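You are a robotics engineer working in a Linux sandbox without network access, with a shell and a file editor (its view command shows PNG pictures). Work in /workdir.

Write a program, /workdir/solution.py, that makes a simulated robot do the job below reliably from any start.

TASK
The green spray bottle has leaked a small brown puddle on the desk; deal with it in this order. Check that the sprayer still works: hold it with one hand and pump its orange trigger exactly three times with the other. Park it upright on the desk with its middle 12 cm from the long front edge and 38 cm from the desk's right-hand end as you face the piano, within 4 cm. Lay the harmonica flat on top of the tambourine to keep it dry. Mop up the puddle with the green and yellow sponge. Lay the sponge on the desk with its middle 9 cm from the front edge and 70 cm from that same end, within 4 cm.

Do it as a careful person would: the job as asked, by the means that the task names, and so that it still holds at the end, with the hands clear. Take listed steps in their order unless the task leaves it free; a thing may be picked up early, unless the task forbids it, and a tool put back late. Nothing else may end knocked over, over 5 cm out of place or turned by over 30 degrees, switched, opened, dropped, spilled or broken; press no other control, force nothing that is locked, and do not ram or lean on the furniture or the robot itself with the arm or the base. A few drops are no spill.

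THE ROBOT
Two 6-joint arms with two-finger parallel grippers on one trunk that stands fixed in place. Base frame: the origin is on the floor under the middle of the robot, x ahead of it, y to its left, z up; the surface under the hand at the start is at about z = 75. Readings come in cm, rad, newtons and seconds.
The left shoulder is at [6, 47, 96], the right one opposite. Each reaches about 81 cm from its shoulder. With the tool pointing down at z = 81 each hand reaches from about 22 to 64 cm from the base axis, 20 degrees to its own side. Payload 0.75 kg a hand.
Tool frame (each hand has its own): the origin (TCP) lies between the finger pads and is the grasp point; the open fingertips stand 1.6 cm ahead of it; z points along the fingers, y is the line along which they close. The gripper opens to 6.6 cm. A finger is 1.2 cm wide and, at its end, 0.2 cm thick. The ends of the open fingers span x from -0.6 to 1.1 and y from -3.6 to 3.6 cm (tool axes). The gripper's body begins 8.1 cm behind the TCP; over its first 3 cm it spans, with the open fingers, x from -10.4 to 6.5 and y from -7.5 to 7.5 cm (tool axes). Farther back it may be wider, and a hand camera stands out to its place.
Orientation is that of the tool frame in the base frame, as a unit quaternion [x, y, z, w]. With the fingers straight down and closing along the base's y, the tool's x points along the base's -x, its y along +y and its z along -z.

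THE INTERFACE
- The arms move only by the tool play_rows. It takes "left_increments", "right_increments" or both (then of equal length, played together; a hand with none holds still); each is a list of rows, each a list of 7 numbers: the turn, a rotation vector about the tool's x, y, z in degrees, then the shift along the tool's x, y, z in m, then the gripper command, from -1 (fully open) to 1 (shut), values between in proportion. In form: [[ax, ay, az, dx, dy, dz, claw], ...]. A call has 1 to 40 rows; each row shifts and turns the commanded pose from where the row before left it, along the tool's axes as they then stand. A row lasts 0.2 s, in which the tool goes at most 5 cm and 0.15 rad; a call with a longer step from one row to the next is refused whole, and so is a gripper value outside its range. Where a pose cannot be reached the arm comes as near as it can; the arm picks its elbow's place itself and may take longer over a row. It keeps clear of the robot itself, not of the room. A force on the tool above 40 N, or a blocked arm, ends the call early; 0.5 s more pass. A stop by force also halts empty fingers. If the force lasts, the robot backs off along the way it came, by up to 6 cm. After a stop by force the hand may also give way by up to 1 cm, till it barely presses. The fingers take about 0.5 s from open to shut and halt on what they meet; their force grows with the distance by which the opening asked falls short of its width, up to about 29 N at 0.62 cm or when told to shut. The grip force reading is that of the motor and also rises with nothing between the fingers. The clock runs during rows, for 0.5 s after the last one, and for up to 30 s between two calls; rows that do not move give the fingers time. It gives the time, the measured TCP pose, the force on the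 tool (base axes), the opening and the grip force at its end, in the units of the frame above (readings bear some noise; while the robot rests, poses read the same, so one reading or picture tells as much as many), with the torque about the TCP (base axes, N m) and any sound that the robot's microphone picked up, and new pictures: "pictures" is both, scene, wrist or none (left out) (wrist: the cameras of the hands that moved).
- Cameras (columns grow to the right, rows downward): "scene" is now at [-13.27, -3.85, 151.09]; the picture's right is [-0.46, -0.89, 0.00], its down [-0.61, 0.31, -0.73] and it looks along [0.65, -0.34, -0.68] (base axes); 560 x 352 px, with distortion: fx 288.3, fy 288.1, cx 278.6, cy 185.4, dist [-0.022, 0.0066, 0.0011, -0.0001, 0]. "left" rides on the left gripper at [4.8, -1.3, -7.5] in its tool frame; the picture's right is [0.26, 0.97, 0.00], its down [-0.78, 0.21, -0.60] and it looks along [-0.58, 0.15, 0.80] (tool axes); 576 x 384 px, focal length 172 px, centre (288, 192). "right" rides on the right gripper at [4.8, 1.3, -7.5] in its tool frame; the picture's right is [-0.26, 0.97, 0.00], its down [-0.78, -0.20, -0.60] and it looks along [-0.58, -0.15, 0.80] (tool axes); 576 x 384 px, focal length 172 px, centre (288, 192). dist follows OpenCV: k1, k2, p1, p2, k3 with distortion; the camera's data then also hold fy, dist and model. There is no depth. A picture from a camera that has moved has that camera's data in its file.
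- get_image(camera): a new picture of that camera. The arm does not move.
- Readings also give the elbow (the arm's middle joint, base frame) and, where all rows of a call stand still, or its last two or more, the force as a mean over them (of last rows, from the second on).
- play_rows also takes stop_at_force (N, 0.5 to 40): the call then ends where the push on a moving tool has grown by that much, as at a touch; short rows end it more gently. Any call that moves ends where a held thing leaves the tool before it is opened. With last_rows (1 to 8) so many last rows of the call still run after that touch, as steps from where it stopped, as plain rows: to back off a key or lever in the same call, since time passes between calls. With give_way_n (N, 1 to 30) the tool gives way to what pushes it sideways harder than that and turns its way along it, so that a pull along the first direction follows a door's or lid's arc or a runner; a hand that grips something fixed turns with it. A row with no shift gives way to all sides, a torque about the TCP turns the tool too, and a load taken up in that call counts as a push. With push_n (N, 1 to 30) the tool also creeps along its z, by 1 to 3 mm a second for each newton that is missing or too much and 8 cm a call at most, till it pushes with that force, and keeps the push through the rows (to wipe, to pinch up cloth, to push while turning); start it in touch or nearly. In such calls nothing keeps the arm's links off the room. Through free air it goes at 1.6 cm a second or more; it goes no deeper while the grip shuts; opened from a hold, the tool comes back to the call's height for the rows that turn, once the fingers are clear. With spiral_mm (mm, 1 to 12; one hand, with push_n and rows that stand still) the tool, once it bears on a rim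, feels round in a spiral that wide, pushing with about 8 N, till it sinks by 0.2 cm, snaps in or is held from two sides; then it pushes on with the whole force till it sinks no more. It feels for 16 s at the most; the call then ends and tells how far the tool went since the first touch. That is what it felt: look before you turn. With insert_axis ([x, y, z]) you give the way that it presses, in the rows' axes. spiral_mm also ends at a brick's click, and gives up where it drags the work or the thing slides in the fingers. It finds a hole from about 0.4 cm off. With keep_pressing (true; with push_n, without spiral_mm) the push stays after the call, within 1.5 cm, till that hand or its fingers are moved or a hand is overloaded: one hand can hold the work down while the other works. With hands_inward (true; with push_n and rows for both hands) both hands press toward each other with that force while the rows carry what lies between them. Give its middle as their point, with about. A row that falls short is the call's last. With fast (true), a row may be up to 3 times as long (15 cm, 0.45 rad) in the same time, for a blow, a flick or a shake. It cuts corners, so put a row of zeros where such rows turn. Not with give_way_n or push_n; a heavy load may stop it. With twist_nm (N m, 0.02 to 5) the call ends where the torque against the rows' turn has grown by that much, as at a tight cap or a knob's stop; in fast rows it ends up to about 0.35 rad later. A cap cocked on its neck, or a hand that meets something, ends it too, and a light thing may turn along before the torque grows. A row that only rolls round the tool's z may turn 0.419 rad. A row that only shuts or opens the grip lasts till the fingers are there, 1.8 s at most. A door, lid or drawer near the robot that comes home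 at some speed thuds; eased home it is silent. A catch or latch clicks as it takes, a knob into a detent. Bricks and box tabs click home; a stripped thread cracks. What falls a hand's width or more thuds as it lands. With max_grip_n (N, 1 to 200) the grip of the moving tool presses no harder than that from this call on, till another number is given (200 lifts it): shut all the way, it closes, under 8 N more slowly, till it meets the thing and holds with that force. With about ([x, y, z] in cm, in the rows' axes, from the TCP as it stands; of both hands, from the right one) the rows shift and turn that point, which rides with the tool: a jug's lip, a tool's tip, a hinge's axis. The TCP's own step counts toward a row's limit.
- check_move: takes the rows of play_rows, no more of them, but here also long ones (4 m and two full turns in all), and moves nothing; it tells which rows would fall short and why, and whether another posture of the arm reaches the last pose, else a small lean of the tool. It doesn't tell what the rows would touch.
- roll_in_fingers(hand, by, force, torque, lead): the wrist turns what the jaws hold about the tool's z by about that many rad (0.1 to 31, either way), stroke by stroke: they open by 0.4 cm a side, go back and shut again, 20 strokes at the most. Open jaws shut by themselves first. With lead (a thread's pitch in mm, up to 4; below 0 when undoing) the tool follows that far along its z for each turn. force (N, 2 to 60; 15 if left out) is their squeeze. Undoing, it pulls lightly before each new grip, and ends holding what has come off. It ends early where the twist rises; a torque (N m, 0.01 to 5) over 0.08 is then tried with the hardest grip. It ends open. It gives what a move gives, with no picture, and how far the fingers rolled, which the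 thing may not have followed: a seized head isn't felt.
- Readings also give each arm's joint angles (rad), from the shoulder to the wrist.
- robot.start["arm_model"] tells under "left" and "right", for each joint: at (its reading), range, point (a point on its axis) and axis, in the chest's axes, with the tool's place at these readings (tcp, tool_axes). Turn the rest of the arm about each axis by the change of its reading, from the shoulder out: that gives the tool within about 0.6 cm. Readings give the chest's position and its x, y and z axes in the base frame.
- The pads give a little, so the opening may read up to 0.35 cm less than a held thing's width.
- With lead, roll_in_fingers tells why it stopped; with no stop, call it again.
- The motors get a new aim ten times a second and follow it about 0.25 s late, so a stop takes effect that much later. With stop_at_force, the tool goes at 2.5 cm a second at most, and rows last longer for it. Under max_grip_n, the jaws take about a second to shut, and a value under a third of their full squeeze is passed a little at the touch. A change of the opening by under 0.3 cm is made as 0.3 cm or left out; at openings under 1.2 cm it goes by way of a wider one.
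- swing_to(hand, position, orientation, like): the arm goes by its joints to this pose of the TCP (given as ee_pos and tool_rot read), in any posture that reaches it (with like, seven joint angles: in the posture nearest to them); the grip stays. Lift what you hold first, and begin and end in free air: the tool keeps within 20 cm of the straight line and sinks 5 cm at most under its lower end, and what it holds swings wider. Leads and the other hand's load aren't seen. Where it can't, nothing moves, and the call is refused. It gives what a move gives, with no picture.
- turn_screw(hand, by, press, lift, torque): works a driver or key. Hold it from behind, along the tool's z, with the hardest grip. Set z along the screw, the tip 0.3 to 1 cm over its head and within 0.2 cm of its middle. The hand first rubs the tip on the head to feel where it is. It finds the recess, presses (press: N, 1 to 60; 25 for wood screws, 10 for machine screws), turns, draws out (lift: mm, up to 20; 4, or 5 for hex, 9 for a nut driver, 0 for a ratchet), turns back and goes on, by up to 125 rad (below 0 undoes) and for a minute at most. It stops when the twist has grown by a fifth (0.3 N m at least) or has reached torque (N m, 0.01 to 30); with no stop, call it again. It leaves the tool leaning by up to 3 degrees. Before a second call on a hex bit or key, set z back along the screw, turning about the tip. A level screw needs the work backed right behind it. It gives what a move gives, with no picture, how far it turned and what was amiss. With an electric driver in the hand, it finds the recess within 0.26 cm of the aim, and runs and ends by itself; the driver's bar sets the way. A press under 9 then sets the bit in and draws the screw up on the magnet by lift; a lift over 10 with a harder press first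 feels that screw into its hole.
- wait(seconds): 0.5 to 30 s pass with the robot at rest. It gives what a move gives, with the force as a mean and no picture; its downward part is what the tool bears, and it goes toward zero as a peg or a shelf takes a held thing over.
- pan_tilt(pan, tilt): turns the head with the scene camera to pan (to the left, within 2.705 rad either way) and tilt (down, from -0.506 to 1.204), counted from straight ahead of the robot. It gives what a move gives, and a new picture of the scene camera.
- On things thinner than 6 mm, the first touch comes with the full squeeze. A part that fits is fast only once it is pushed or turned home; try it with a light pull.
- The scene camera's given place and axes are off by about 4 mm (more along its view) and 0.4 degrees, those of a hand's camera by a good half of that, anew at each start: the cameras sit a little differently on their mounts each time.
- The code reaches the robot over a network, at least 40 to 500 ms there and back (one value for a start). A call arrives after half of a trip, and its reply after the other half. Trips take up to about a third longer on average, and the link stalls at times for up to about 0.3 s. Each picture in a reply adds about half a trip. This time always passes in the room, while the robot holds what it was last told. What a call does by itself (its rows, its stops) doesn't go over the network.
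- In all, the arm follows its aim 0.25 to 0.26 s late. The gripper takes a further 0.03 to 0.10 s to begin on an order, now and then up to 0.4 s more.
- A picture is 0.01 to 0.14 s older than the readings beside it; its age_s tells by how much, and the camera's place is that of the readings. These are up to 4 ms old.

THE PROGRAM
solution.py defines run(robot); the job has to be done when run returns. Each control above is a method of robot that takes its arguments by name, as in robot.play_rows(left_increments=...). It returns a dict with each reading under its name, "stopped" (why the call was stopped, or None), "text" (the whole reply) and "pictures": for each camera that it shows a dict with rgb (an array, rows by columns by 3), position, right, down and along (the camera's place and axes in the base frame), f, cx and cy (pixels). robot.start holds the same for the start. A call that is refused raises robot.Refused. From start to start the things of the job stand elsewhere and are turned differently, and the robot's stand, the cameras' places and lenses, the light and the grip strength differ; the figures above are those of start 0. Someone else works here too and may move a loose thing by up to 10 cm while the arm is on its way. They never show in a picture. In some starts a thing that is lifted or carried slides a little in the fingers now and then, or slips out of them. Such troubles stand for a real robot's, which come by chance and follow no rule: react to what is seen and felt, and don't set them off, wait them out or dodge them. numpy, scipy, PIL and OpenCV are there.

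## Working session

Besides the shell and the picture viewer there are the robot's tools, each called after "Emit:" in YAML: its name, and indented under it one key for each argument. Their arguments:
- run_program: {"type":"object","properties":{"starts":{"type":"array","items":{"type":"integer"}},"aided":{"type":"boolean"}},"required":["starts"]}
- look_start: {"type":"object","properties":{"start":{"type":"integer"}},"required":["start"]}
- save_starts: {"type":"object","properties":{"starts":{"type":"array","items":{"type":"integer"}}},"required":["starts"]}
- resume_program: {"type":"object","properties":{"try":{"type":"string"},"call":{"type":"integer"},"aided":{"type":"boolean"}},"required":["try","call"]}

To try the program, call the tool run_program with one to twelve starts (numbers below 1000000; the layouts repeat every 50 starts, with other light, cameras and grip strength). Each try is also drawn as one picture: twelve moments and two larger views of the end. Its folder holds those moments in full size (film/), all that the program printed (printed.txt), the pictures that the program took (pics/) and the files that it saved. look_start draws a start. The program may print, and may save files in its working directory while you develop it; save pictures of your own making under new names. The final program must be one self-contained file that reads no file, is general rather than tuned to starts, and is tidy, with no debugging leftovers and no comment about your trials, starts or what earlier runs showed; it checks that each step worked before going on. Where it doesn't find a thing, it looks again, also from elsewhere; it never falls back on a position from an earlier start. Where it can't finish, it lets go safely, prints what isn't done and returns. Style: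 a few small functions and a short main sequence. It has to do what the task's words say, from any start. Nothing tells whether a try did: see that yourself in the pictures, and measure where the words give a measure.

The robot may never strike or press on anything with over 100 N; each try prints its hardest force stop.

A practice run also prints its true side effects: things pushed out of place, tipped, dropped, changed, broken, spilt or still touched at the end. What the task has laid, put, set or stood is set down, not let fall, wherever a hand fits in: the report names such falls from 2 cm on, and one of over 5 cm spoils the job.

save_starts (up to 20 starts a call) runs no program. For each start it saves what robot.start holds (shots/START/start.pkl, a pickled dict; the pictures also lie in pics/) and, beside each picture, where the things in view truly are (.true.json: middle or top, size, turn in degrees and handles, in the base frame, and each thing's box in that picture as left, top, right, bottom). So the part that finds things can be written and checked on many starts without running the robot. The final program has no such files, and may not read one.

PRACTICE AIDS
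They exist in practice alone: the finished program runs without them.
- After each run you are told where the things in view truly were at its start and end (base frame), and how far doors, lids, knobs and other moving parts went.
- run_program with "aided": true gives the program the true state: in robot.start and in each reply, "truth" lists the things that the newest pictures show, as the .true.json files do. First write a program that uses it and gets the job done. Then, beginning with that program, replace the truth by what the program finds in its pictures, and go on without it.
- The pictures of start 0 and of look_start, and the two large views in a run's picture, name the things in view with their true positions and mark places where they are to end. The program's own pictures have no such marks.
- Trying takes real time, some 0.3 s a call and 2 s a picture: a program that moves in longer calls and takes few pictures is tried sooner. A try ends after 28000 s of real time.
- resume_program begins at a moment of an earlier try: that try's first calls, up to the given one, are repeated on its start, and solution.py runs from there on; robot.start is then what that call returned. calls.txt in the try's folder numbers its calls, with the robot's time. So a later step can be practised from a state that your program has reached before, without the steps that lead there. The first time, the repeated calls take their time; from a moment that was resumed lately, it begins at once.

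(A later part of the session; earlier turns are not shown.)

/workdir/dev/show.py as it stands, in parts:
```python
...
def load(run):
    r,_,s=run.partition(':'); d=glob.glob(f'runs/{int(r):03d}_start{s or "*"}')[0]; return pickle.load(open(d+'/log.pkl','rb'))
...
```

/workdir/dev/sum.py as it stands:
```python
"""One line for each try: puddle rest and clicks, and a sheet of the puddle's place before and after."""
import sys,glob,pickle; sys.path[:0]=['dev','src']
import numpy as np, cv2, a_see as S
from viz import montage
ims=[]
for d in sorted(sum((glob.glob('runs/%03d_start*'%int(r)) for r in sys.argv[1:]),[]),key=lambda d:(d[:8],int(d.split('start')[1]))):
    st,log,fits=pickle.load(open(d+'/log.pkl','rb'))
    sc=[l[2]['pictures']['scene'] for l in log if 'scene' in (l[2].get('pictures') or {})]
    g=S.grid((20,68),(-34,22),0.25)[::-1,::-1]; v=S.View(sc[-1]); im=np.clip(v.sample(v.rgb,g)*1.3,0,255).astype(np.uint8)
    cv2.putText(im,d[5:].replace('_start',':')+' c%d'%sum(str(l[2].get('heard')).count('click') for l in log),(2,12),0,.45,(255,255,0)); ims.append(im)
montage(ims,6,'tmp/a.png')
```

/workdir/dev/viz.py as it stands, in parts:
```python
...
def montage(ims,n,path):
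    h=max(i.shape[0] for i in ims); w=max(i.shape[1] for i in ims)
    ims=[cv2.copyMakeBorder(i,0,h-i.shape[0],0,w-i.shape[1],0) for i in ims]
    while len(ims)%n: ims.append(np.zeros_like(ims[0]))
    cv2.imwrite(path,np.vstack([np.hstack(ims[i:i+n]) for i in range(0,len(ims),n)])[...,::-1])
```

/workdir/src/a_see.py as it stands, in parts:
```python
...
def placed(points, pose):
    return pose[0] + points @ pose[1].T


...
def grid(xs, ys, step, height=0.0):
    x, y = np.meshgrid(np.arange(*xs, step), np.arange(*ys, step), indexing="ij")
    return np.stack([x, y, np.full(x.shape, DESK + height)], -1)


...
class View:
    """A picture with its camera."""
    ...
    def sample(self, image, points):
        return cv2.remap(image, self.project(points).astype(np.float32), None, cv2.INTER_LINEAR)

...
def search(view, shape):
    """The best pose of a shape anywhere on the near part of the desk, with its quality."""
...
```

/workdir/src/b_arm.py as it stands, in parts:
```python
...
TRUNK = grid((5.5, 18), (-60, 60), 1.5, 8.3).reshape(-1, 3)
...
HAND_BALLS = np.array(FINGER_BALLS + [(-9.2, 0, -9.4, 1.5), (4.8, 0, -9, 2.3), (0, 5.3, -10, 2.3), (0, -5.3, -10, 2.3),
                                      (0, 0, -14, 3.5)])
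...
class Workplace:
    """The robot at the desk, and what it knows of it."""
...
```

```bash
cd /workdir && cat src/a_see.py
```

```text
"""Test the sprayer, park it, lay the harmonica on the tambourine, mop up the puddle, lay the sponge down.

Lengths are in cm and in the base frame. A pose is a pair (position, rotation matrix).
"""
from collections import namedtuple
from contextlib import suppress
from itertools import compress

import cv2
import numpy as np
from scipy import ndimage
from scipy.spatial import cKDTree
from scipy.spatial.transform import Rotation

DESK = 75.0
OPENING = 6.6
UP = np.array([0.0, 0.0, 1.0])


class Trouble(Exception):
    """Something is not as it should be; the step is begun anew."""


def require(condition, complaint):
    if not condition:
        raise Trouble(complaint)


# ---------------------------------------------------------------- geometry

def turn(degrees):
    return Rotation.from_rotvec(np.array(degrees, float), degrees=True).as_matrix()


def yawed(degrees):
    return turn(UP * degrees)


def heading(pose):
    return np.degrees(np.arctan2(pose[1][1, 0], pose[1][0, 0]))


def chain(a, b):
    return a[0] + a[1] @ b[0], a[1] @ b[1]


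def inverse(pose):
    return -pose[1].T @ pose[0], pose[1].T


def placed(points, pose):
    return pose[0] + points @ pose[1].T


def shifted(pose, by):
    return pose[0] + by, pose[1]


def on_desk(xy, yaw=0.0, height=0.0):
    return np.array([xy[0], xy[1], DESK + height]), yawed(yaw)


def apart(a, b):
    return np.linalg.norm(np.asarray(a)[..., :2] - np.asarray(b)[..., :2], axis=-1)


def grid(xs, ys, step, height=0.0):
    x, y = np.meshgrid(np.arange(*xs, step), np.arange(*ys, step), indexing="ij")
    return np.stack([x, y, np.full(x.shape, DESK + height)], -1)


LEVEL, DOWN = turn([0, 90, 0]), turn([0, 180, 0])


# ---------------------------------------------------------------- the things

# Parts are convex and of one colour; the first part of a framed shape is what lies round it. A search begins at
# patches of the colour, height and size of mark. It has found the shape if it matches with a quality above least.
Shape = namedtuple("Shape", "name parts mark least framed", defaults=[False])
# Grips are poses of the tool in the thing's frame; widths is the range of the opening that holds it. The fingers come
# down with the given opening, by entry farther out than the grip, and then slide in.
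Thing = namedtuple("Thing", "shape grips widths lift opening entry", defaults=[OPENING, 0.0])


def rings(*levels):
    angles = np.linspace(0, 2 * np.pi, 20, endpoint=False)
    return np.array([(a * np.cos(t), b * np.sin(t), z) for a, b, z in levels for t in angles])


def slab(half_width, *profile):
    return np.array([(x, y, z) for x, z in profile for y in (-half_width, half_width)])


def block(half_length, half_width, low, high):
    return slab(half_width, *[(x, z) for x in (-half_length, half_length) for z in (low, high)])


def vertices(shape):
    return np.vstack([points for _, points in shape.parts])


def grips(point, leans, inset=0.0):
    """Grips from above that close across a thing, leaning along it; a leaning hand takes it nearer to that end."""
    return [(np.add(point, [inset * np.sign(lean), 0, 0]), turn([0, lean, 0]) @ yawed(flip) @ DOWN)
            for lean in sorted({*leans, *np.negative(leans)}) for flip in (0, 180)]


def corner_grips(half_length, half_width, height, depth):
    """Grips across each corner of a block, with the fingers' ends going depth into it along the corner's middle."""
    finger = slab(0, (-0.6, 1.6), (1.1, 1.6), (-0.6, -0.5), (1.1, -0.5))
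    corners = [(np.array([x * half_length, y * half_width, 0]), yawed(np.degrees(np.arctan2(-y, -x))))
               for x in (-1, 1) for y in (-1, 1)]
    return [chain(corner, (point + [depth - max(finger @ rot[0]), 0, 0], rot))
            for corner in corners for point, rot in grips((0, 0, height), (0, 15, 30)) if rot[0, 2] > -0.3]


NECK = rings((1.37, 1.37, 14.5), (1.37, 1.37, 16.5))
COLLAR = rings((1.63, 1.63, 16.5), (1.63, 1.63, 18.5))
TRIGGER_AND_NOZZLE = [slab(0.5, (3.55, 20.1), (4.33, 20.1), (4.76, 17.3), (3.9, 17.3)),
                      slab(0.5, (3.9, 17.3), (4.76, 17.3), (4.22, 15.5), (3.72, 15.5)),
                      slab(0.8, (4.75, 20.7), (6.1, 20.7), (6.1, 22.0), (4.75, 22.0))]
BOTTLE = Thing(Shape("spray bottle", [
    ("leaf", rings((3.5, 2.3, 0), (3.9, 2.6, 1), (3.9, 2.6, 8.8), (1.4, 1.4, 14.5))),
    ("leaf", NECK),
    *[("orange", part) for part in (COLLAR, *TRIGGER_AND_NOZZLE)],
    ("white", slab(1.2, (-1.5, 19.7), (-2.9, 21.3), (-2.4, 22.2), (-1.7, 22.5), (4.7, 22.5), (4.7, 20.1))),
    ("white", slab(1.2, (-3.6, 18.8), (-1.5, 19.7), (-2.6, 21.9))),
], ("leaf", 6.0, 5.0), 0.25), grips((0.3, 0, 20.7), (0, 15, 30, 45, 60)), (1.8, 2.8), 3.5)
SPRAYER = Shape("sprayer", [
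    ("green", NECK),
    *[("warm", part) for part in (COLLAR, *TRIGGER_AND_NOZZLE)],
    ("warm", slab(1.1, (4.75, 20.1), (-1.45, 19.65))),
    ("warm", slab(1.1, (-3.6, 18.75), (-1.45, 19.65))),
], None, 0.5)
# The sponge is as wide as the open hand, so it is taken by a corner.
SPONGE = Thing(Shape("sponge", [
    ("yellow", np.vstack([block(4.75, 2.75, 0.1, 2.4), block(4.25, 3.25, 0.1, 2.4)])),
    ("moss", np.vstack([block(4.72, 2.7, 2.4, 3.1), block(4.2, 3.22, 2.4, 3.1)])),
], ("moss", 3.0, 5.0), 0.6), corner_grips(4.75, 3.25, 2.6, 2.9), (0.15, 3.0), 4.0, entry=1.1)
HARMONICA = Thing(Shape("harmonica", [
    ("desk", block(6.6, 3.3, 0, 1.6)),
    ("any", block(5.1, 1.4, 0, 1.8)),
    ("metal", block(5.0, 1.3, 1.8, 2.1)),
], ("metal", 1.8, 3.0), 0.72, True), grips((0, 0, 2.1), (0, 15, 25, 35), 2.0), (2.3, 3.3), 9.0, opening=4.8)
DRUM_HEIGHT = 4.8
TAMBOURINE = Shape("tambourine", [
    ("dull", rings((12, 12, DRUM_HEIGHT - 0.1))),
    ("skin", rings((9.7, 9.7, DRUM_HEIGHT))),
], ("skin", DRUM_HEIGHT, 14.0), 0.5, True)


# ---------------------------------------------------------------- seeing

WOOD = np.array([120.0, 88.0, 52.0])    # pictures are balanced so that the desk has this colour
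WEIGHT = {"orange": 3.0, "desk": 0.7, "green": 0.4, "any": 0.0}
GRAIN = (22, 66), (-58, 50), 0.4


def ramp(x, zero, one):
    return np.clip((x - zero) / (one - zero), 0, 1)


def colour_scores(rgb):
    """How well each pixel suits each colour, from -1 to 1; 0 where a dark finger may hide it."""
    red, green, blue = np.log(rgb).transpose(2, 0, 1)
    warm, cool, light = red - green, blue - green, rgb.max(axis=2)
    dark = ramp(light, 70, 50) * ramp(warm, -0.25, -0.1) * ramp(cool, -0.65, -0.45)
    verdant = ramp(warm, 0.05, -0.15) * ramp(cool, 0.0, -0.2) * ramp(light, 15, 30)
    pale = ramp(warm, 0.24, 0.18) * ramp(warm, -0.2, -0.05) * ramp(cool, -0.46, -0.36)
    skin = pale * ramp(light, 90, 130)
    reddish = ramp(rgb @ [1, -1.6, 0.6], -1, 4) * ramp(light, 225, 205)    # glare pales the desk, but leaves it this
    suits = {
        "wood": ramp(warm, 0.17, 0.25) * ramp(cool, -0.33, -0.43) * ramp(cool, -1.25, -1.05) * ramp(light, 35, 55),
        "desk": reddish * ramp(cool, -1.25, -1.05) * ramp(light, 35, 55),
        "leaf": verdant * (0.5 + 0.5 * ramp(cool, -0.6, -0.75)),
        "moss": verdant * ramp(cool, -0.95, -0.75),
        "green": verdant,
        "warm": ramp(warm, 0.13, 0.23),
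        "orange": ramp(warm, 0.25, 0.35) * ramp(cool, -0.85, -1.15),
        "yellow": ramp(warm, 0.3, 0.24) * ramp(warm, -0.2, -0.05) * ramp(cool, -0.35, -0.48),
        "white": pale * ramp(light, 80, 110) * (0.5 + 0.5 * ramp(cool, -0.28, -0.2)),
        "metal": pale * ramp(light, 50, 80) * (1 - reddish),
        "skin": skin,
        "dull": 1 - skin,
        "any": 0.5,
    }
    return {colour: ((2 * suit - 1) * (1 - dark)).astype(np.float32) for colour, suit in suits.items()}


class View:
    """A picture with its camera."""

    def __init__(self, picture, gain=None):
        self.camera = picture
        self.origin = np.array(picture["position"], float)
        self.axes = np.array([picture["right"], picture["down"], picture["along"]], float)
        rgb = cv2.GaussianBlur(np.asarray(picture["rgb"], np.float32), (0, 0), 0.6) + 1
        if gain is None:
            desk = self.sample(rgb, grid((26, 46), (-40, 30), 0.5)).reshape(-1, 3)
            gain = WOOD / np.median(desk[desk[:, 0] > 1.6 * desk[:, 2]], axis=0)
        self.gain, self.rgb = gain, (rgb * gain).astype(np.float32)
        self.scores = colour_scores(self.rgb)

    def project(self, points):
        x, y, z = np.moveaxis((points - self.origin) @ self.axes.T, -1, 0)
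        x, y = x / np.maximum(z, 0.5), y / np.maximum(z, 0.5)
        lens = self.camera
        if "dist" in lens:
            k1, k2, p1, p2, k3 = lens["dist"]
            r = np.minimum(x * x + y * y, 4)
            radial = 1 + r * (k1 + r * (k2 + r * k3))
            x, y = (x * radial + 2 * p1 * x * y + p2 * (r + 2 * x * x),
                    y * radial + 2 * p2 * x * y + p1 * (r + 2 * y * y))
        return np.stack([lens["f"] * x + lens["cx"], lens.get("fy", lens["f"]) * y + lens["cy"]], -1) - 0.5

    def sample(self, image, points):
        return cv2.remap(image, self.project(points).astype(np.float32), None, cv2.INTER_LINEAR)

    def bare(self, points):
        return self.sample(self.scores["wood"], points) > 0

    def overlook(self, points, colour):
        """Take nothing within the outline of these points to be of that colour."""
        mask = np.zeros(self.rgb.shape[:2], np.uint8)
        cv2.fillConvexPoly(mask, cv2.convexHull(self.project(points).astype(np.int32)), 1)
        self.scores[colour][cv2.dilate(mask, np.ones((7, 7))) > 0] = -1


def matcher(view, shape, near, margin):
    """A function that draws the shape at a pose close to near, and gives its pixels' summed score and their area."""
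    corners, colours = vertices(shape), [colour for colour, _ in shape.parts]
    cuts = np.cumsum([len(points) for _, points in shape.parts])[:-1]
    middles = np.array([points.mean(axis=0) for _, points in shape.parts])
    reach = view.project(placed(corners, near)[:, None] + block(margin, margin, -margin, margin)).reshape(-1, 2)
    low = np.clip(reach.min(axis=0), 0, view.rgb.shape[1::-1])
    size = np.clip(reach.max(axis=0), 0, view.rgb.shape[1::-1]) - low + 1
    zoom = np.clip(260 / size.max(), 0.7, 5)
    width, height = (size * zoom + 1).astype(int).tolist()
    names = sorted(set(colours))
    layers = [cv2.warpAffine(view.scores[name], np.column_stack([np.eye(2), -low]) * zoom, (width, height))
              for name in names]
    weights = np.array([WEIGHT.get(name, 1.0) for name in names]) / zoom ** 2

    def match(pose):
        outlines = np.split(((view.project(placed(corners, pose)) - low) * zoom * 16).astype(np.int32), cuts)
        canvas = np.zeros((height, width), np.uint8)
        for k in np.argsort(-np.linalg.norm(placed(middles, pose) - view.origin, axis=1)):
            cv2.fillConvexPoly(canvas, cv2.convexHull(outlines[k]), names.index(colours[k]) + 1, shift=4)
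        masks = [cv2.compare(canvas, k + 1, cv2.CMP_EQ) for k in range(len(names))]
        areas = weights * [cv2.countNonZero(mask) for mask in masks]
        return areas @ [cv2.mean(layer, mask)[0] for layer, mask in zip(layers, masks)], areas.sum() + 1
    return match


def minimise(cost, size, rounds):
    """An evolution strategy; the unknowns are scaled to be about one."""
    random = np.random.default_rng(0)
    mean, spread = np.zeros(size), np.eye(size)
    for _ in range(rounds):
        tries = random.multivariate_normal(mean, spread, 36)
        best = tries[np.argsort([cost(t) for t in tries])[:9]]
        spread = 0.55 * spread + 0.45 * (best - mean).T @ (best - mean) / len(best)
        mean = best.mean(axis=0)
    return mean


def fit(view, shape, guess, doubt, rounds=25):
    """Refine a pose that is uncertain by doubt (cm along x, y, z, degrees about them); gives it with its quality."""
    doubt = np.array(doubt, float)
    free = np.flatnonzero(doubt)
    match = matcher(view, shape, guess, 1 + 1.5 * doubt[:3].max())
    pivot = guess[1] @ vertices(shape).mean(axis=0)
    area = match(guess)[1]

    def pose_of(x):
        change = np.zeros(6)
        change[free] = x * doubt[free]
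        rot = turn(change[3:])
        return guess[0] + change[:3] + pivot - rot @ pivot, rot @ guess[1]

    def cost(x):
        score, covered = match(pose_of(x))
        return 0.002 * x @ x - score / (covered if shape.framed else area)
    pose = pose_of(minimise(cost, len(free), rounds))
    return pose, np.divide(*match(pose))


def best_fit(view, shape, spots, height=0.0):
    """The best upright pose of a shape, in any turn, near any of the spots; with its quality."""
    def best_of(guesses):
        return max((fit(view, shape, guess, (1, 1, 0, 0, 0, 15), 6) for guess in guesses), key=lambda f: f[1])[0]
    rough = []
    for spot in spots:
        match = matcher(view, shape, on_desk(spot, 0, height), 5)
        rough.append(max((np.divide(*match(on_desk(spot, yaw, height))), yaw, *spot[:2]) for yaw in range(0, 360, 20)))
    spot = best_of(on_desk(xy, yaw, height) for _, yaw, *xy in sorted(rough)[-8:])[0]
    pose = best_of(on_desk(spot, yaw, height) for yaw in range(0, 360, 24))
    return fit(view, shape, pose, (0.7, 0.7, 0, 0, 0, 8), 14)


def search(view, shape):
    """The best pose of a shape anywhere on the near part of the desk, with its quality."""
    colour, height, size = shape.mark
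    spots = grid((14, 62 + size), (-56, 56), 0.5, height)
    score = ndimage.uniform_filter(view.sample(view.scores[colour], spots), int(2 * size))
    score -= 0.5 * ndimage.uniform_filter(score, int(6 * size))
    peaks = sorted(np.argwhere(score == ndimage.maximum_filter(score, 11)), key=lambda peak: -score[tuple(peak)])
    return best_fit(view, shape, [spots[i, j] for i, j in peaks[:25]])


def border(view, lines, least, blur):
    """The first point on lines over the desk (steps of 0.25 cm, line by line) where its colour ends, or None."""
    shade = ndimage.uniform_filter(view.sample(np.log(view.rgb), lines), (blur, 8, 1))
    change = np.median(np.abs(shade[8:] - shade[:-8]).max(axis=-1), axis=1)
    steps = np.flatnonzero(change > least)
    return lines[steps[0] + 9, 0] if len(steps) else None


def stains(view, spots):
    """Which of the spots (a grid of 0.25 cm) lie in a patch that is darker and browner than the desk around it."""
    red, _, blue = view.sample(np.log(view.rgb), spots).transpose(2, 0, 1)
    bare = view.bare(spots)

    def excess(shade):
        coarse = np.where(bare, shade, np.median(shade[bare]))[::4, ::4].astype(np.float32)
        usual = cv2.resize(ndimage.median_filter(coarse, 17), shade.shape[::-1])
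        return cv2.GaussianBlur(shade - usual, (0, 0), 1)
    return ndimage.binary_opening(bare & (excess(red - blue) > 0.11) & (excess(blue) < -0.18), np.ones((3, 3)))


def grain(view, blur):
    """The desk's wood grain seen from above, and where it shows."""
    spots, step = grid(*GRAIN), GRAIN[2]
    shows = cv2.erode((view.sample(view.scores["wood"], spots) > 0.5).astype(np.float32), np.ones((3, 3)))
    shade = sum(view.sample(np.log(view.rgb[..., 1]), spots + [0, dy, 0]) for dy in (-step / 3, 0, step / 3)) / 3
    fine, coarse = (cv2.GaussianBlur(shade * shows, (0, 0), s) / (cv2.GaussianBlur(shows, (0, 0), s) + 1e-3)
                    for s in (blur, 4 * blur))
    return (np.clip(fine - coarse, -0.1, 0.1) * shows).astype(np.float32), shows


def register(view, scene, pivot):
    """The shift, and the turn about pivot, that lay a hand camera's wood grain on the head camera's; and how well."""
    spots = grid(*GRAIN)
    close = np.linalg.norm(spots - view.origin, axis=-1) < 2.2 * (view.origin[2] - DESK)
    error = np.zeros(6)
    for blur, doubt in ((2.5, [0.7, 0.7, 0.5, 3, 3, 3]), (1.0, [0.4, 0.4, 0.3, 1, 1, 1])):
        (wanted, shown), (seen, shows) = grain(scene, blur), grain(view, blur)
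        use = close & (shows > 0)
        if use.sum() < 500:
            return error[:3], np.eye(3), 0.0
        rays, seen = spots[use][::2] - view.origin, seen[use][::2]

        def agreement(change):
            rot = turn(change[3:])
            origin, turned = pivot + change[:3] + rot @ (view.origin - pivot), rays @ rot.T
            hits = origin + turned * (DESK - origin[2]) / turned[:, 2:]
            cells = ((hits - spots[0, 0])[None, :, 1::-1] / GRAIN[2]).astype(np.float32)
            there, weight = (cv2.remap(image, cells, None, cv2.INTER_LINEAR)[0] for image in (wanted, shown))
            return there @ seen / np.sqrt((there @ there) * (weight * seen @ seen) + 1e-6)

        def cost(x):
            change = error + x * doubt
            return 0.003 * np.sum((change / [1, 1, 0.6, 4, 4, 4]) ** 2) - agreement(change)
        error = error + minimise(cost, 6, 22) * doubt
    return error[:3], turn(error[3:]), agreement(error)


def lens_error(view, tool):
    """How far a hand camera lies from its given place (tool axes), by the open fingertips; and how clear they are."""
    window = np.stack(np.meshgrid(*[np.arange(-28, 28.1, 0.25)] * 2), -1)
    patch = window[64:-64, 64:-64]
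    across, aside, clarity = 0.05 * np.eye(3), np.zeros(3), 1.0
    for side in (-1, 1):
        corner = np.array([0.85, 3.3 * side, 1.6])
        tip, end, ridge = view.project(placed(corner + [[0, 0, 0], [-1, 0, 0], [0.25, 0.75 * side, -1]], tool))
        light = cv2.remap(view.rgb.max(axis=2), (tip + window).astype(np.float32), None, cv2.INTER_LINEAR)
        wedge = (patch @ np.linalg.inv([end - tip, ridge - tip]) >= 0).all(axis=-1)
        template = ((np.linalg.norm(patch, axis=-1) < 12) * (2.0 * wedge - 1)).astype(np.float32)
        _, score, _, cell = cv2.minMaxLoc(cv2.matchTemplate(ramp(light, 90, 55), template, cv2.TM_CCORR))
        pixel = tip + np.array(cell) / 4 - 15.5 - [view.camera["cx"], view.camera["cy"]]
        ray = tool[1].T @ view.axes.T @ [*pixel, view.camera["f"]]
        off_ray = np.eye(3) - np.outer(ray, ray) / (ray @ ray)
        across, aside = across + off_ray, aside + off_ray @ (corner - tool[1].T @ (view.origin - tool[0]))
        clarity = min(clarity, score / (template > 0).sum())
    return np.linalg.solve(across, aside), clarity
```

```bash
cd /workdir && cat > dev/pr1.py <<'EOF'
import pickle, re, numpy as np, collections
d = pickle.load(open('runs/024_start9/probe.pkl','rb'))
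c = collections.Counter()
for side,pose,text,n in d:
    c[re.sub(r'[-\d.]+','N',text)[:330]]+=1
for k,v in c.most_common(12): print(v,k)
print([t for _,_,t,_ in d if 'short' in t][:3])
EOF
python dev/pr1.py
```

```text
310 every row is in reach
21 left hand would fall short: row N, N, N, N, N (row N: the arm would meet the robot's body; short by N cm and N rad; no clear posture reaches the last pose from here; it does with the tool turned by [N, N, N] rad about the base axes)
18 left hand would fall short: row N, N, N, N (row N: the arm would meet the robot's body; short by N cm and N rad; no clear posture reaches the last pose from here; it does with the tool turned by [N, N, N] rad about the base axes)
17 left hand would fall short: row N, N, N (row N: the arm would meet the robot's body; short by N cm and N rad; no clear posture reaches the last pose from here; it does with the tool turned by [N, N, N] rad about the base axes)
15 right hand would fall short: row N, N, N, N, N (row N: the arm would meet the robot's body; short by N cm and N rad; no clear posture reaches the last pose from here; it does with the tool turned by [N, N, N] rad about the base axes)
15 right hand would fall short: row N, N, N, N, N, N (row N: the arm would meet the robot's body; short by N cm and N rad; no clear posture reaches the last pose from here; it does with the tool turned by [N, N, N] rad about the base axes)
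14 right hand would fall short: row N, N, N, N (row N: the arm would meet the robot's body; short by N cm and N rad; no clear posture reaches the last pose from here; it does with the tool turned by [N, N, N] rad about the base axes)
11 right hand would fall short: row N, N, N (row N: the arm would meet the robot's body; short by N cm and N rad; no clear posture reaches the last pose from here; it does with the tool turned by [N, N, N] rad about the base axes)
10 right hand would fall short: row N (row N: the arm would meet the robot's body; short by N cm and N rad; no clear posture reaches the last pose from here; it does with the tool turned by [N, N, N] rad about the base axes)
9 left hand would fall short: row N, N, N, N, N, N (row N: the arm would meet the robot's body; short by N cm and N rad; no clear posture reaches the last pose from here; it does with the tool turned by [N, N, N] rad about the base axes)
8 left hand would fall short: row N (row N: the arm would meet the robot's body; short by N cm and N rad; no clear posture reaches the last pose from here; it does with the tool turned by [N, N, N] rad about the base axes)
7 right hand would fall short: row N, N (row N: the arm would meet the robot's body; short by N cm and N rad; no clear posture reaches the last pose from here; it does with the tool turned by [N, N, N] rad about the base axes)
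["right hand would fall short: row 19, 20, 21, 22, 23 (row 19: the arm would meet the robot's body; short by 0.4 cm and 0.0 rad; no clear posture reaches the last pose from here; it does with the tool turned by [-0.14, 0.506, 0.0] rad about the base axes)", "right hand would fall short: row 17, 18, 19, 20, 21, 22, 23 (row 17: the arm would meet the robot's body; short by 0.7 cm and 0.0 rad; no clear posture reaches the last pose from here)", "right hand would fall short: row 22, 23 (row 22: the arm would meet the robot's body; short by 0.7 cm and 0.0 rad; no clear posture reaches the last pose from here; it does with the tool turned by [-0.175, 0.14, -0.122] rad about the base axes)"]
```

```bash
cd /workdir && python dev/sum.py 22 23 | tail -20
```

```text
(no output)
```

View /workdir/tmp/a.png

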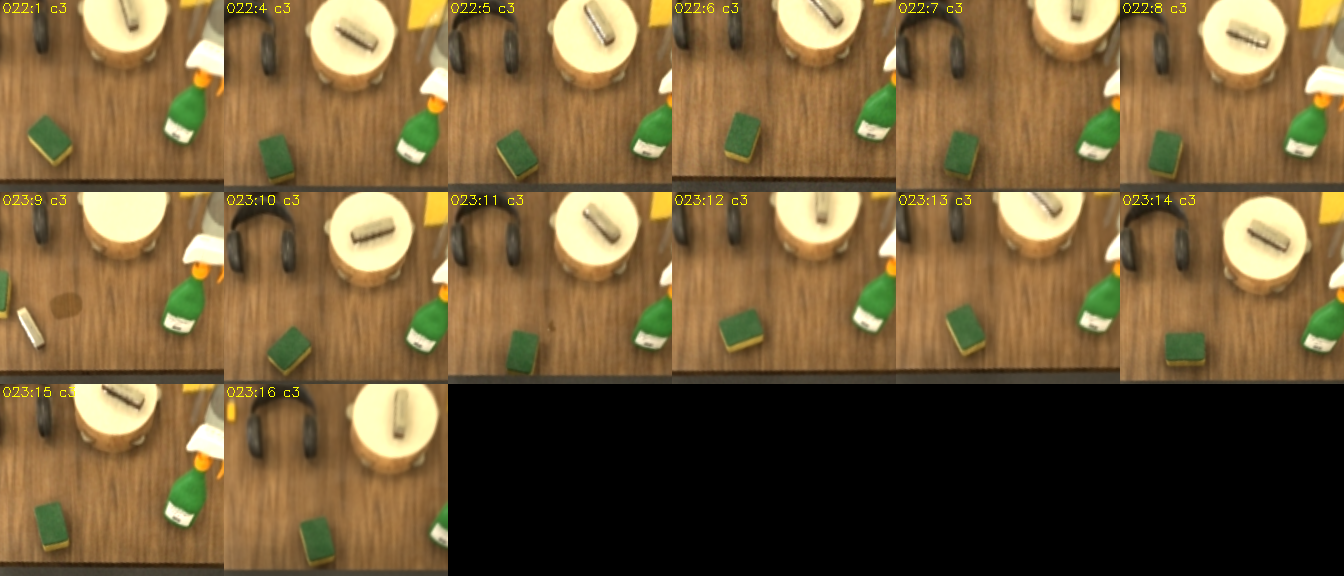

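```bash
cd /workdir && cat dev/sum.py; grep -n "stains" runs/023_start11/notes.txt; tail -5 runs/023_start11/notes.txt; ls runs/023_start11; cat runs/023_start11/printed.txt | head -30
```

```text
"""One line for each try: puddle rest and clicks, and a sheet of the puddle's place before and after."""
import sys,glob,pickle; sys.path[:0]=['dev','src']
import numpy as np, cv2, a_see as S
from viz import montage
ims=[]
for d in sorted(sum((glob.glob('runs/%03d_start*'%int(r)) for r in sys.argv[1:]),[]),key=lambda d:(d[:8],int(d.split('start')[1]))):
    st,log,fits=pickle.load(open(d+'/log.pkl','rb'))
    sc=[l[2]['pictures']['scene'] for l in log if 'scene' in (l[2].get('pictures') or {})]
    g=S.grid((20,68),(-34,22),0.25)[::-1,::-1]; v=S.View(sc[-1]); im=np.clip(v.sample(v.rgb,g)*1.3,0,255).astype(np.uint8)
    cv2.putText(im,d[5:].replace('_start',':')+' c%d'%sum(str(l[2].get('heard')).count('click') for l in log),(2,12),0,.45,(255,255,0)); ims.append(im)
montage(ims,6,'tmp/a.png')
83:[117 231s] stains 79.50
120:[172 303s] stains 33.56
[189 334s] fit 189 sponge [26.46  3.12 75.  ] [168.   0.   0.] q 0.76
[190 340s] fit 190 spray bottle [ 30.42 -27.66  75.  ] [-101.    0.    0.] q 0.56
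[190 340s] fit 190 spray bottle [ 30.42 -27.66  75.  ] [-101.    0.    0.] q 0.56
[191 345s] fit 191 spray bottle [ 30.45 -27.68  75.  ] [-102.    0.    0.] q 0.57
[191 345s] fit 191 tambourine [ 55.14 -14.43  75.  ] [-6.  0.  0.] q 0.90
calls.txt
film
film.png
log.pkl
notes.txt
pics
printed.txt
solution.py
All done.
```

```bash
cd /workdir && cat > dev/pr1.py <<'EOF'
import pickle, re, numpy as np, collections, sys
sys.path.insert(0,'.')
exec(open('src/a_see.py').read()+open('src/b_arm.py').read())
np.set_printoptions(precision=2, suppress=True, linewidth=200)
d = pickle.load(open('runs/024_start9/probe.pkl','rb'))
start = pickle.load(open('runs/024_start9/log.pkl','rb'))[0]
class R: pass
r=R(); r.start=start
pl = Workplace(r)
out=[]
for side,pose,text,n in d:
    arm = getattr(pl, side)
    m = re.search(r'row (\d+): the arm would meet.*?short by ([\d.]+) cm', text)
    if 'every row' in text: z=None
    elif m and int(m.group(1))>7: z = 92-(int(m.group(1))-7)+float(m.group(2))
    else: print('odd', text[:200]); continue
    out.append((side,pose,z))
    
pickle.dump(out, open('tmp/probe2.pkl','wb'))
cl=[cKDTree(TRUNK)]*2
rows=[]
for side,pose,z in out:
    arm=getattr(pl,side)
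    if z is None: continue
    p=(np.r_[pose[0][:2],z],pose[1])
    centres = placed(HAND_BALLS[:,:3],p)
    dist = cl[0].query(centres)[0]-HAND_BALLS[:,3]-0.7
    rows.append((dist.min(), side, p[0], p[1][:,2], p[1][:,0], dist.argmin()))
rows.sort(key=lambda r:-r[0])
for r in rows[:25]+rows[25::12]: print('%.2f'%r[0], *r[1:])
EOF
python dev/pr1.py
```

```text
Traceback (most recent call last):
  File "/workdir/dev/pr1.py", line 6, in <module>
    start = pickle.load(open('runs/024_start9/log.pkl','rb'))[0]
                        ~~~~^^^^^^^^^^^^^^^^^^^^^^^^^^^^^^^^
FileNotFoundError: [Errno 2] No such file or directory: 'runs/024_start9/log.pkl'
```

```bash
cd /workdir && sed -i "s#runs/024_start9/log.pkl#runs/023_start9/log.pkl#" dev/pr1.py && python dev/pr1.py; cat > dev/pz.py <<'EOF'
import sys,glob,pickle; sys.path[:0]=['dev','src']
import numpy as np, cv2, a_see as S
from viz import montage
run,s=sys.argv[1].split(':')
st,log,fits=pickle.load(open('runs/%03d_start%s/log.pkl'%(int(run),s),'rb'))
ims=[]
for i,l in enumerate(log):
    if 'scene' in (l[2].get('pictures') or {}):
        v=S.View(l[2]['pictures']['scene']); g=S.grid((24,50),(-14,14),0.1)[::-1,::-1]
        im=np.clip(v.sample(v.rgb,g)*1.5,0,255).astype(np.uint8); cv2.putText(im,str(i+1),(2,12),0,.45,(255,255,0)); ims.append(im)
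montage(ims[-5:],5,'tmp/a.png')
EOF
python dev/pz.py 23:11; awk -F'[][ ]' '$2>=145 && $2<=190' runs/023_start11/notes.txt | cut -c1-150
```

```text
odd left hand would fall short: row 19 (row 19: the arm can't take that pose from this posture; short by 0.7 cm and 0.0 rad; another posture of the arm reaches the last pose)
4.96 left [21.37 27.92 88.  ] [ 0.4  -0.41 -0.82] [ 0.57 -0.59  0.57] 4
2.94 right [ 20.74 -25.98  85.  ] [-0.04  0.26 -0.97] [-0.14  0.96  0.26] 1
2.93 left [20.43 17.29 85.  ] [ 0.05  0.25 -0.97] [-0.2  -0.94 -0.26] 0
2.90 left [20.34 22.58 84.9 ] [ 0.  0. -1.] [-0.31 -0.95 -0.  ] 0
2.84 left [20.88 20.31 84.8 ] [ 0. -0. -1.] [-0.21  0.98 -0.  ] 1
2.62 left [20.24 10.89 84.6 ] [ 0.  0. -1.] [-0.17 -0.99 -0.  ] 0
2.42 right [20.55  0.16 84.5 ] [ 0.03 -0.26 -0.97] [ 0.11 -0.96  0.26] 0
2.33 left [20.3  12.53 84.6 ] [-0.26 -0.34 -0.91] [-0.55 -0.72  0.42] 0
2.27 right [ 21.16 -31.26  84.4 ] [-0.26  0.33 -0.91] [-0.56  0.71  0.42] 1
2.23 right [ 21.23 -34.34  84.2 ] [ 0.  0. -1.] [-0.53 -0.85 -0.  ] 0
2.23 left [20.05  3.24 84.5 ] [-0.03  0.42 -0.91] [-0.07  0.9   0.42] 1
2.14 left [20.52 10.89 84.1 ] [-0.35 -0.24 -0.91] [-0.74 -0.52  0.42] 0
2.12 right [20.73  8.67 84.2 ] [-0.14  0.22 -0.97] [-0.52  0.81  0.26] 1
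1.96 left [20.08 17.43 84.  ] [ 0.22 -0.13 -0.97] [-0.82  0.5  -0.26] 1
1.91 right [20.    5.26 84.  ] [ 0.17  0.19 -0.97] [0.65 0.71 0.26] 1
1.84 right [ 21.21 -13.63  83.8 ] [ 0.07 -0.25 -0.97] [ 0.28 -0.93  0.26] 0
1.74 left [28.36 -5.48 79.  ] [ 0.33 -0.47 -0.82] [ 0.47 -0.67  0.57] 4
1.71 left [20.34 11.87 83.7 ] [-0.41  0.28 -0.87] [ 0.72 -0.48 -0.5 ] 0
1.70 right [ 20.07 -22.51  84.7 ] [ 0.1   0.56 -0.82] [0.15 0.81 0.57] 4
1.68 left [21.52 34.31 84.  ] [ 0.18 -0.47 -0.87] [-0.31  0.81 -0.5 ] 1
1.67 right [ 21.31 -16.27  83.7 ] [-0.11  0.24 -0.97] [-0.4   0.88  0.26] 1
1.64 right [20.65  5.64 83.8 ] [-0.37  0.34 -0.87] [ 0.63 -0.59 -0.5 ] 0
1.55 left [20.45 23.48 83.8 ] [ 0.3   0.3  -0.91] [0.64 0.64 0.42] 1
1.54 left [29.77  4.84 79.6 ] [ 0.39 -0.42 -0.82] [ 0.56 -0.6   0.57] 4
1.49 left [21.5  24.88 83.8 ] [ 0.14 -0.48 -0.87] [-0.24  0.83 -0.5 ] 1
1.32 right [ 21.79 -34.37  83.4 ] [ 0.07 -0.25 -0.97] [ 0.26 -0.93  0.26] 0
0.82 right [ 22.93 -32.67  79.9 ] [ 0.24  0.1  -0.97] [-0.88 -0.39 -0.26] 2
0.64 right [ 22.19 -11.55  78.7 ] [ 0. -0. -1.] [-0.9   0.43 -0.  ] 3
0.38 left [20.1  17.08 82.4 ] [ 0.25 -0.08 -0.97] [ 0.92 -0.31  0.26] 0
0.26 right [ 22.02 -11.46  82.1 ] [-0.  0. -1.] [ 0.28 -0.96 -0.  ] 0
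0.10 left [ 25.   -10.88  79.7 ] [ 0.29 -0.41 -0.87] [-0.51  0.7  -0.5 ] 5
0.05 left [26.55 24.42 77.  ] [ 0.27 -0.42 -0.87] [-0.46  0.73 -0.5 ] 7
-0.06 left [22.29 -9.84 80.7 ] [ 0.39 -0.17 -0.91] [ 0.83 -0.36  0.42] 4
-0.21 right [22.76 -5.45 81.5 ] [ 0.06  0.25 -0.97] [-0.24 -0.94 -0.26] 0
-0.43 right [22.85 -8.58 81.2 ] [-0.03 -0.57 -0.82] [-0.04 -0.82  0.57] 0
-0.71 right [22.14 -7.82 80.  ] [ 0.42  0.07 -0.91] [0.89 0.15 0.42] 4
-1.14 right [24.34 -8.   77.7 ] [ 0.26 -0.01 -0.97] [-0.96  0.05 -0.26] 5
-1.39 right [ 28.16 -10.43  81.2 ] [ 0.56  0.11 -0.82] [0.8  0.16 0.57] 4
-1.46 left [25.78 -7.52 81.1 ] [ 0.44 -0.36 -0.82] [ 0.63 -0.52  0.57] 4
-1.56 left [21.01  2.51 81.3 ] [ 0.57 -0.03 -0.82] [ 0.82 -0.05  0.57] 4
-1.78 right [27.98 -3.65 81.1 ] [ 0.53  0.22 -0.82] [0.76 0.32 0.57] 4
[148 276s]   settle l [38.59  4.11 77.66] miss [ 0.12  0.16 -0.16] lag [ 0.1  0.2 -0.2] F [-9. 12.  1.] w 0.96 16.00
[149 277s]   settle l [37.61  4.67 77.3 ] miss [-0.31  0.18  0.2 ] lag [ 0.4  0.  -0.5] F [ 14. -15.  -2.] w 0.96 16.30
[150 278s]   settle l [35.88  4.47 77.46] miss [ 0.   -0.2   0.04] lag [ 0.4  0.2 -0.7] F [ 14. -12.  -3.] w 0.96 16.70
[152 280s]   settle l [35.11  2.76 77.74] miss [ 0.19  0.09 -0.24] lag [ 0.1 -0.   0.4] F [-10.  13.   4.] w 0.78 20.60
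[153 281s]   settle l [35.89  1.54 77.54] miss [-0.01 -0.1  -0.04] lag [0.1 0.1 0.4] F [-12.  15.   6.] w 0.78 21.00
[155 283s]   settle l [37.16  0.62 77.48] miss [0.14 0.23 0.02] lag [-0.2 -0.5  0.5] F [-0. -1.  6.] w 0.75 20.40
[156 284s]   settle l [38.55  1.42 77.47] miss [0.16 0.02 0.03] lag [-0.3 -0.5  0.5] F [-15.  15.   5.] w 0.75 20.20
[157 285s]   settle l [40.3   2.82 77.4 ] miss [-0.    0.03 -0.1 ] lag [-0.3 -0.6  0.6] F [-16.  13.   4.] w 0.75 19.90
[160 288s]   settle l [39.2   5.01 77.1 ] miss [ 0.22 -0.04  0.2 ] lag [ 0.2  0.  -0.9] F [ 14. -13.  -4.] w 0.66 18.90
[161 289s]   settle l [37.5   6.04 77.23] miss [-0.2  -0.19  0.07] lag [ 0.2  0.  -0.8] F [ 14. -13.  -3.] w 0.66 18.90
[162 290s]   settle l [35.39  4.99 77.4 ] miss [-0.21 -0.02 -0.1 ] lag [ 0.4  0.  -0.7] F [ 14. -12.  -2.] w 0.66 18.70
[164 291s]   settle l [34.08  2.64 77.6 ] miss [ 0.22  0.21 -0.3 ] lag [-0.  -0.2  0.5] F [-11.  14.   5.] w 0.66 18.80
[165 292s]   settle l [35.21  0.83 77.36] miss [-0.03 -0.1  -0.06] lag [ 0.  -0.1  0.5] F [-11.  17.   6.] w 0.69 18.70
[167 295s]   settle l [37.19 -0.35 77.19] miss [0.11 0.2  0.11] lag [-0.2 -0.5  0.5] F [ 4. -7.  6.] w 0.69 19.20
[168 296s]   settle l [39.2   0.8  77.28] miss [ 0.22 -0.07  0.02] lag [-0.4 -0.4  0.4] F [-15.  16.   6.] w 0.69 18.60
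[170 298s]   settle l [39.55  0.95 81.7 ] miss [-0.33 -0.14 -0.1 ] lag [-0.3  0.5 -2.2] F [-1.  2. -8.] w 0.66 18.90
[171 302s]   settle l [37.11 22.63 81.58] miss [0.19 0.22 0.02] lag [-0.2 -0.2 -0.7] F [11. -8. -8.] w 0.66 19.20
[172 303s] fit 172 spray bottle [ 30.43 -27.68  75.  ] [-101.    0.    0.] q 0.56
[172 303s] stains 33.56
[172 303s] plan left slack 0.32 grip [-3.74 -2.24  2.6 ] z [ 0.18  0.18 -0.97] camhigh 0.26 goal [28.12  4.25 75.  ] [165.   0.   0.]
[172 303s]   settle l [37.1  22.64 81.59] miss [-0.04  0.01  0.01] lag [-0.2 -0.2 -0.7] F [10. -6. -8.] w 0.66 19.10
[174 310s]   settle l [32.21  5.43 81.73] miss [ 0.11  0.01 -0.13] lag [0.1 0.1 0.2] F [-9. 12.  3.] w 0.66 18.80
[182 316s]   lower l [32.39  5.34 76.86] -> 0.06 lag [ 0.3 -0.7  1. ] F [ 4. -6.  8.] w 0.69 18.70
[183 317s]   relax l [32.41  5.35 77.43] -> None lag [ 0.   0.  -0.1] F [-8. 10.  0.] w 0.66 18.90
[184 319s]   jaws l [32.41  5.33 77.5 ] -> None lag [ 0.  -0.  -0.1] F [-3.  5.  1.] w 6.57 0.10
[185 321s]   nudge l [32.08  5.72 81.9 ] -> True lag [-0.3  0.4 -1.7] F [-2.  2. -8.] w 6.57 0.10
[186 323s]   nudge l [32.18  5.56 87.91] -> True lag [-0.2  0.2 -1.7] F [-2.  1. -9.] w 6.57 0.00
[189 334s] fit 189 spray bottle [ 30.46 -27.67  75.  ] [-101.    0.    0.] q 0.56
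[189 334s] fit 189 sponge [26.46  3.12 75.  ] [168.   0.   0.] q 0.76
[190 340s] fit 190 spray bottle [ 30.42 -27.66  75.  ] [-101.    0.    0.] q 0.56
[190 340s] fit 190 spray bottle [ 30.42 -27.66  75.  ] [-101.    0.    0.] q 0.56
```

View /workdir/tmp/a.png

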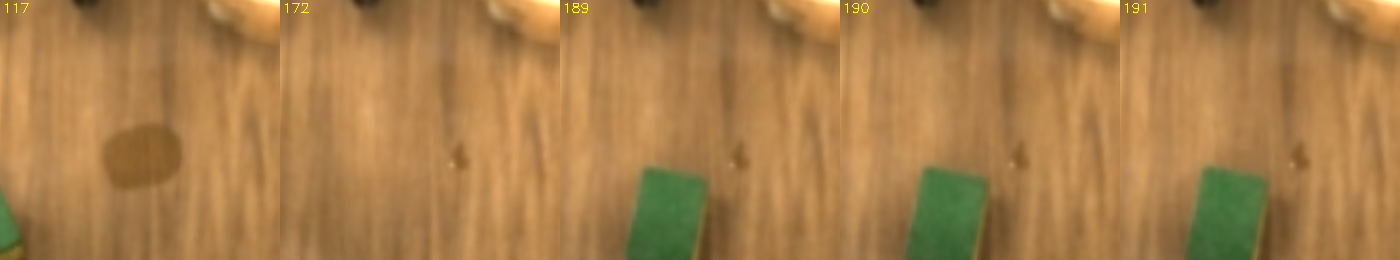

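```bash
cd /workdir && cat > dev/pr2.py <<'EOF'
import pickle, numpy as np, sys
exec(open('src/a_see.py').read()+open('src/b_arm.py').read())
np.set_printoptions(precision=2, suppress=True, linewidth=200)
out=pickle.load(open('tmp/probe2.pkl','rb'))
def test(trunk, balls, name):
    t=cKDTree(trunk); S=[];B=[]
    for side,pose,zb in out:
        for z in (76.5,77.5,78.5,80,81):
            p=(np.r_[pose[0][:2],z],pose[1])
            c=placed(balls[:,:3],p)
            if (c[:,2]-balls[:,3]-0.7).min()<75: continue
            S.append((t.query(c)[0]-balls[:,3]-0.7).min()); B.append(zb is not None and z<zb)
    S=np.array(S);B=np.array(B)
    print(name, 'blocked',B.sum(),'of',len(B))
    for th in (-2,-1,-0.5,0,0.5,1,1.5,2): print('   th',th,'false ok',(B&(S>th)).sum(),'false no',(~B&(S<=th)).sum())
test(TRUNK,HAND_BALLS,'now')
face=np.vstack([grid((5.5,18),(-60,60),1.5,h).reshape(-1,3) for h in (2.3,4.3,6.3,8.3)])
test(face,HAND_BALLS,'face')
b=np.vstack([HAND_BALLS,[(-9.2,2.5,-9.4,1.5),(-9.2,-2.5,-9.4,1.5)]])
test(face,b,'wide')
b=np.vstack([HAND_BALLS,[(-9.2,0,-12,1.5)]])
test(face,b,'long')
b=np.vstack([HAND_BALLS,[(-5,0,-9.4,1.5)]])
test(face,b,'mid')
b=np.vstack([HAND_BALLS,[(-5,0,-9.4,1.5),(-9.2,0,-12,1.5)]])
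test(face,b,'mid+long')
EOF
python dev/pr2.py
```

```text
now blocked 797 of 2595
   th -2 false ok 744 false no 0
   th -1 false ok 387 false no 25
   th -0.5 false ok 182 false no 61
   th 0 false ok 91 false no 106
   th 0.5 false ok 34 false no 210
   th 1 false ok 19 false no 338
   th 1.5 false ok 11 false no 487
   th 2 false ok 4 false no 609
face blocked 797 of 2595
   th -2 false ok 724 false no 0
   th -1 false ok 290 false no 25
   th -0.5 false ok 136 false no 62
   th 0 false ok 48 false no 107
   th 0.5 false ok 18 false no 210
   th 1 false ok 5 false no 339
   th 1.5 false ok 0 false no 498
   th 2 false ok 0 false no 620
wide blocked 797 of 2595
   th -2 false ok 716 false no 1
   th -1 false ok 268 false no 32
   th -0.5 false ok 112 false no 74
   th 0 false ok 30 false no 127
   th 0.5 false ok 4 false no 235
   th 1 false ok 0 false no 365
   th 1.5 false ok 0 false no 518
   th 2 false ok 0 false no 644
long blocked 797 of 2595
   th -2 false ok 723 false no 0
   th -1 false ok 283 false no 25
   th -0.5 false ok 127 false no 62
   th 0 false ok 39 false no 107
   th 0.5 false ok 4 false no 211
   th 1 false ok 0 false no 342
   th 1.5 false ok 0 false no 501
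   th 2 false ok 0 false no 626
mid blocked 797 of 2595
   th -2 false ok 722 false no 0
   th -1 false ok 290 false no 25
   th -0.5 false ok 136 false no 62
   th 0 false ok 48 false no 107
   th 0.5 false ok 18 false no 210
   th 1 false ok 5 false no 339
   th 1.5 false ok 0 false no 498
   th 2 false ok 0 false no 620
mid+long blocked 797 of 2595
   th -2 false ok 721 false no 0
   th -1 false ok 283 false no 25
   th -0.5 false ok 127 false no 62
   th 0 false ok 39 false no 107
   th 0.5 false ok 4 false no 211
   th 1 false ok 0 false no 342
   th 1.5 false ok 0 false no 501
   th 2 false ok 0 false no 626
```

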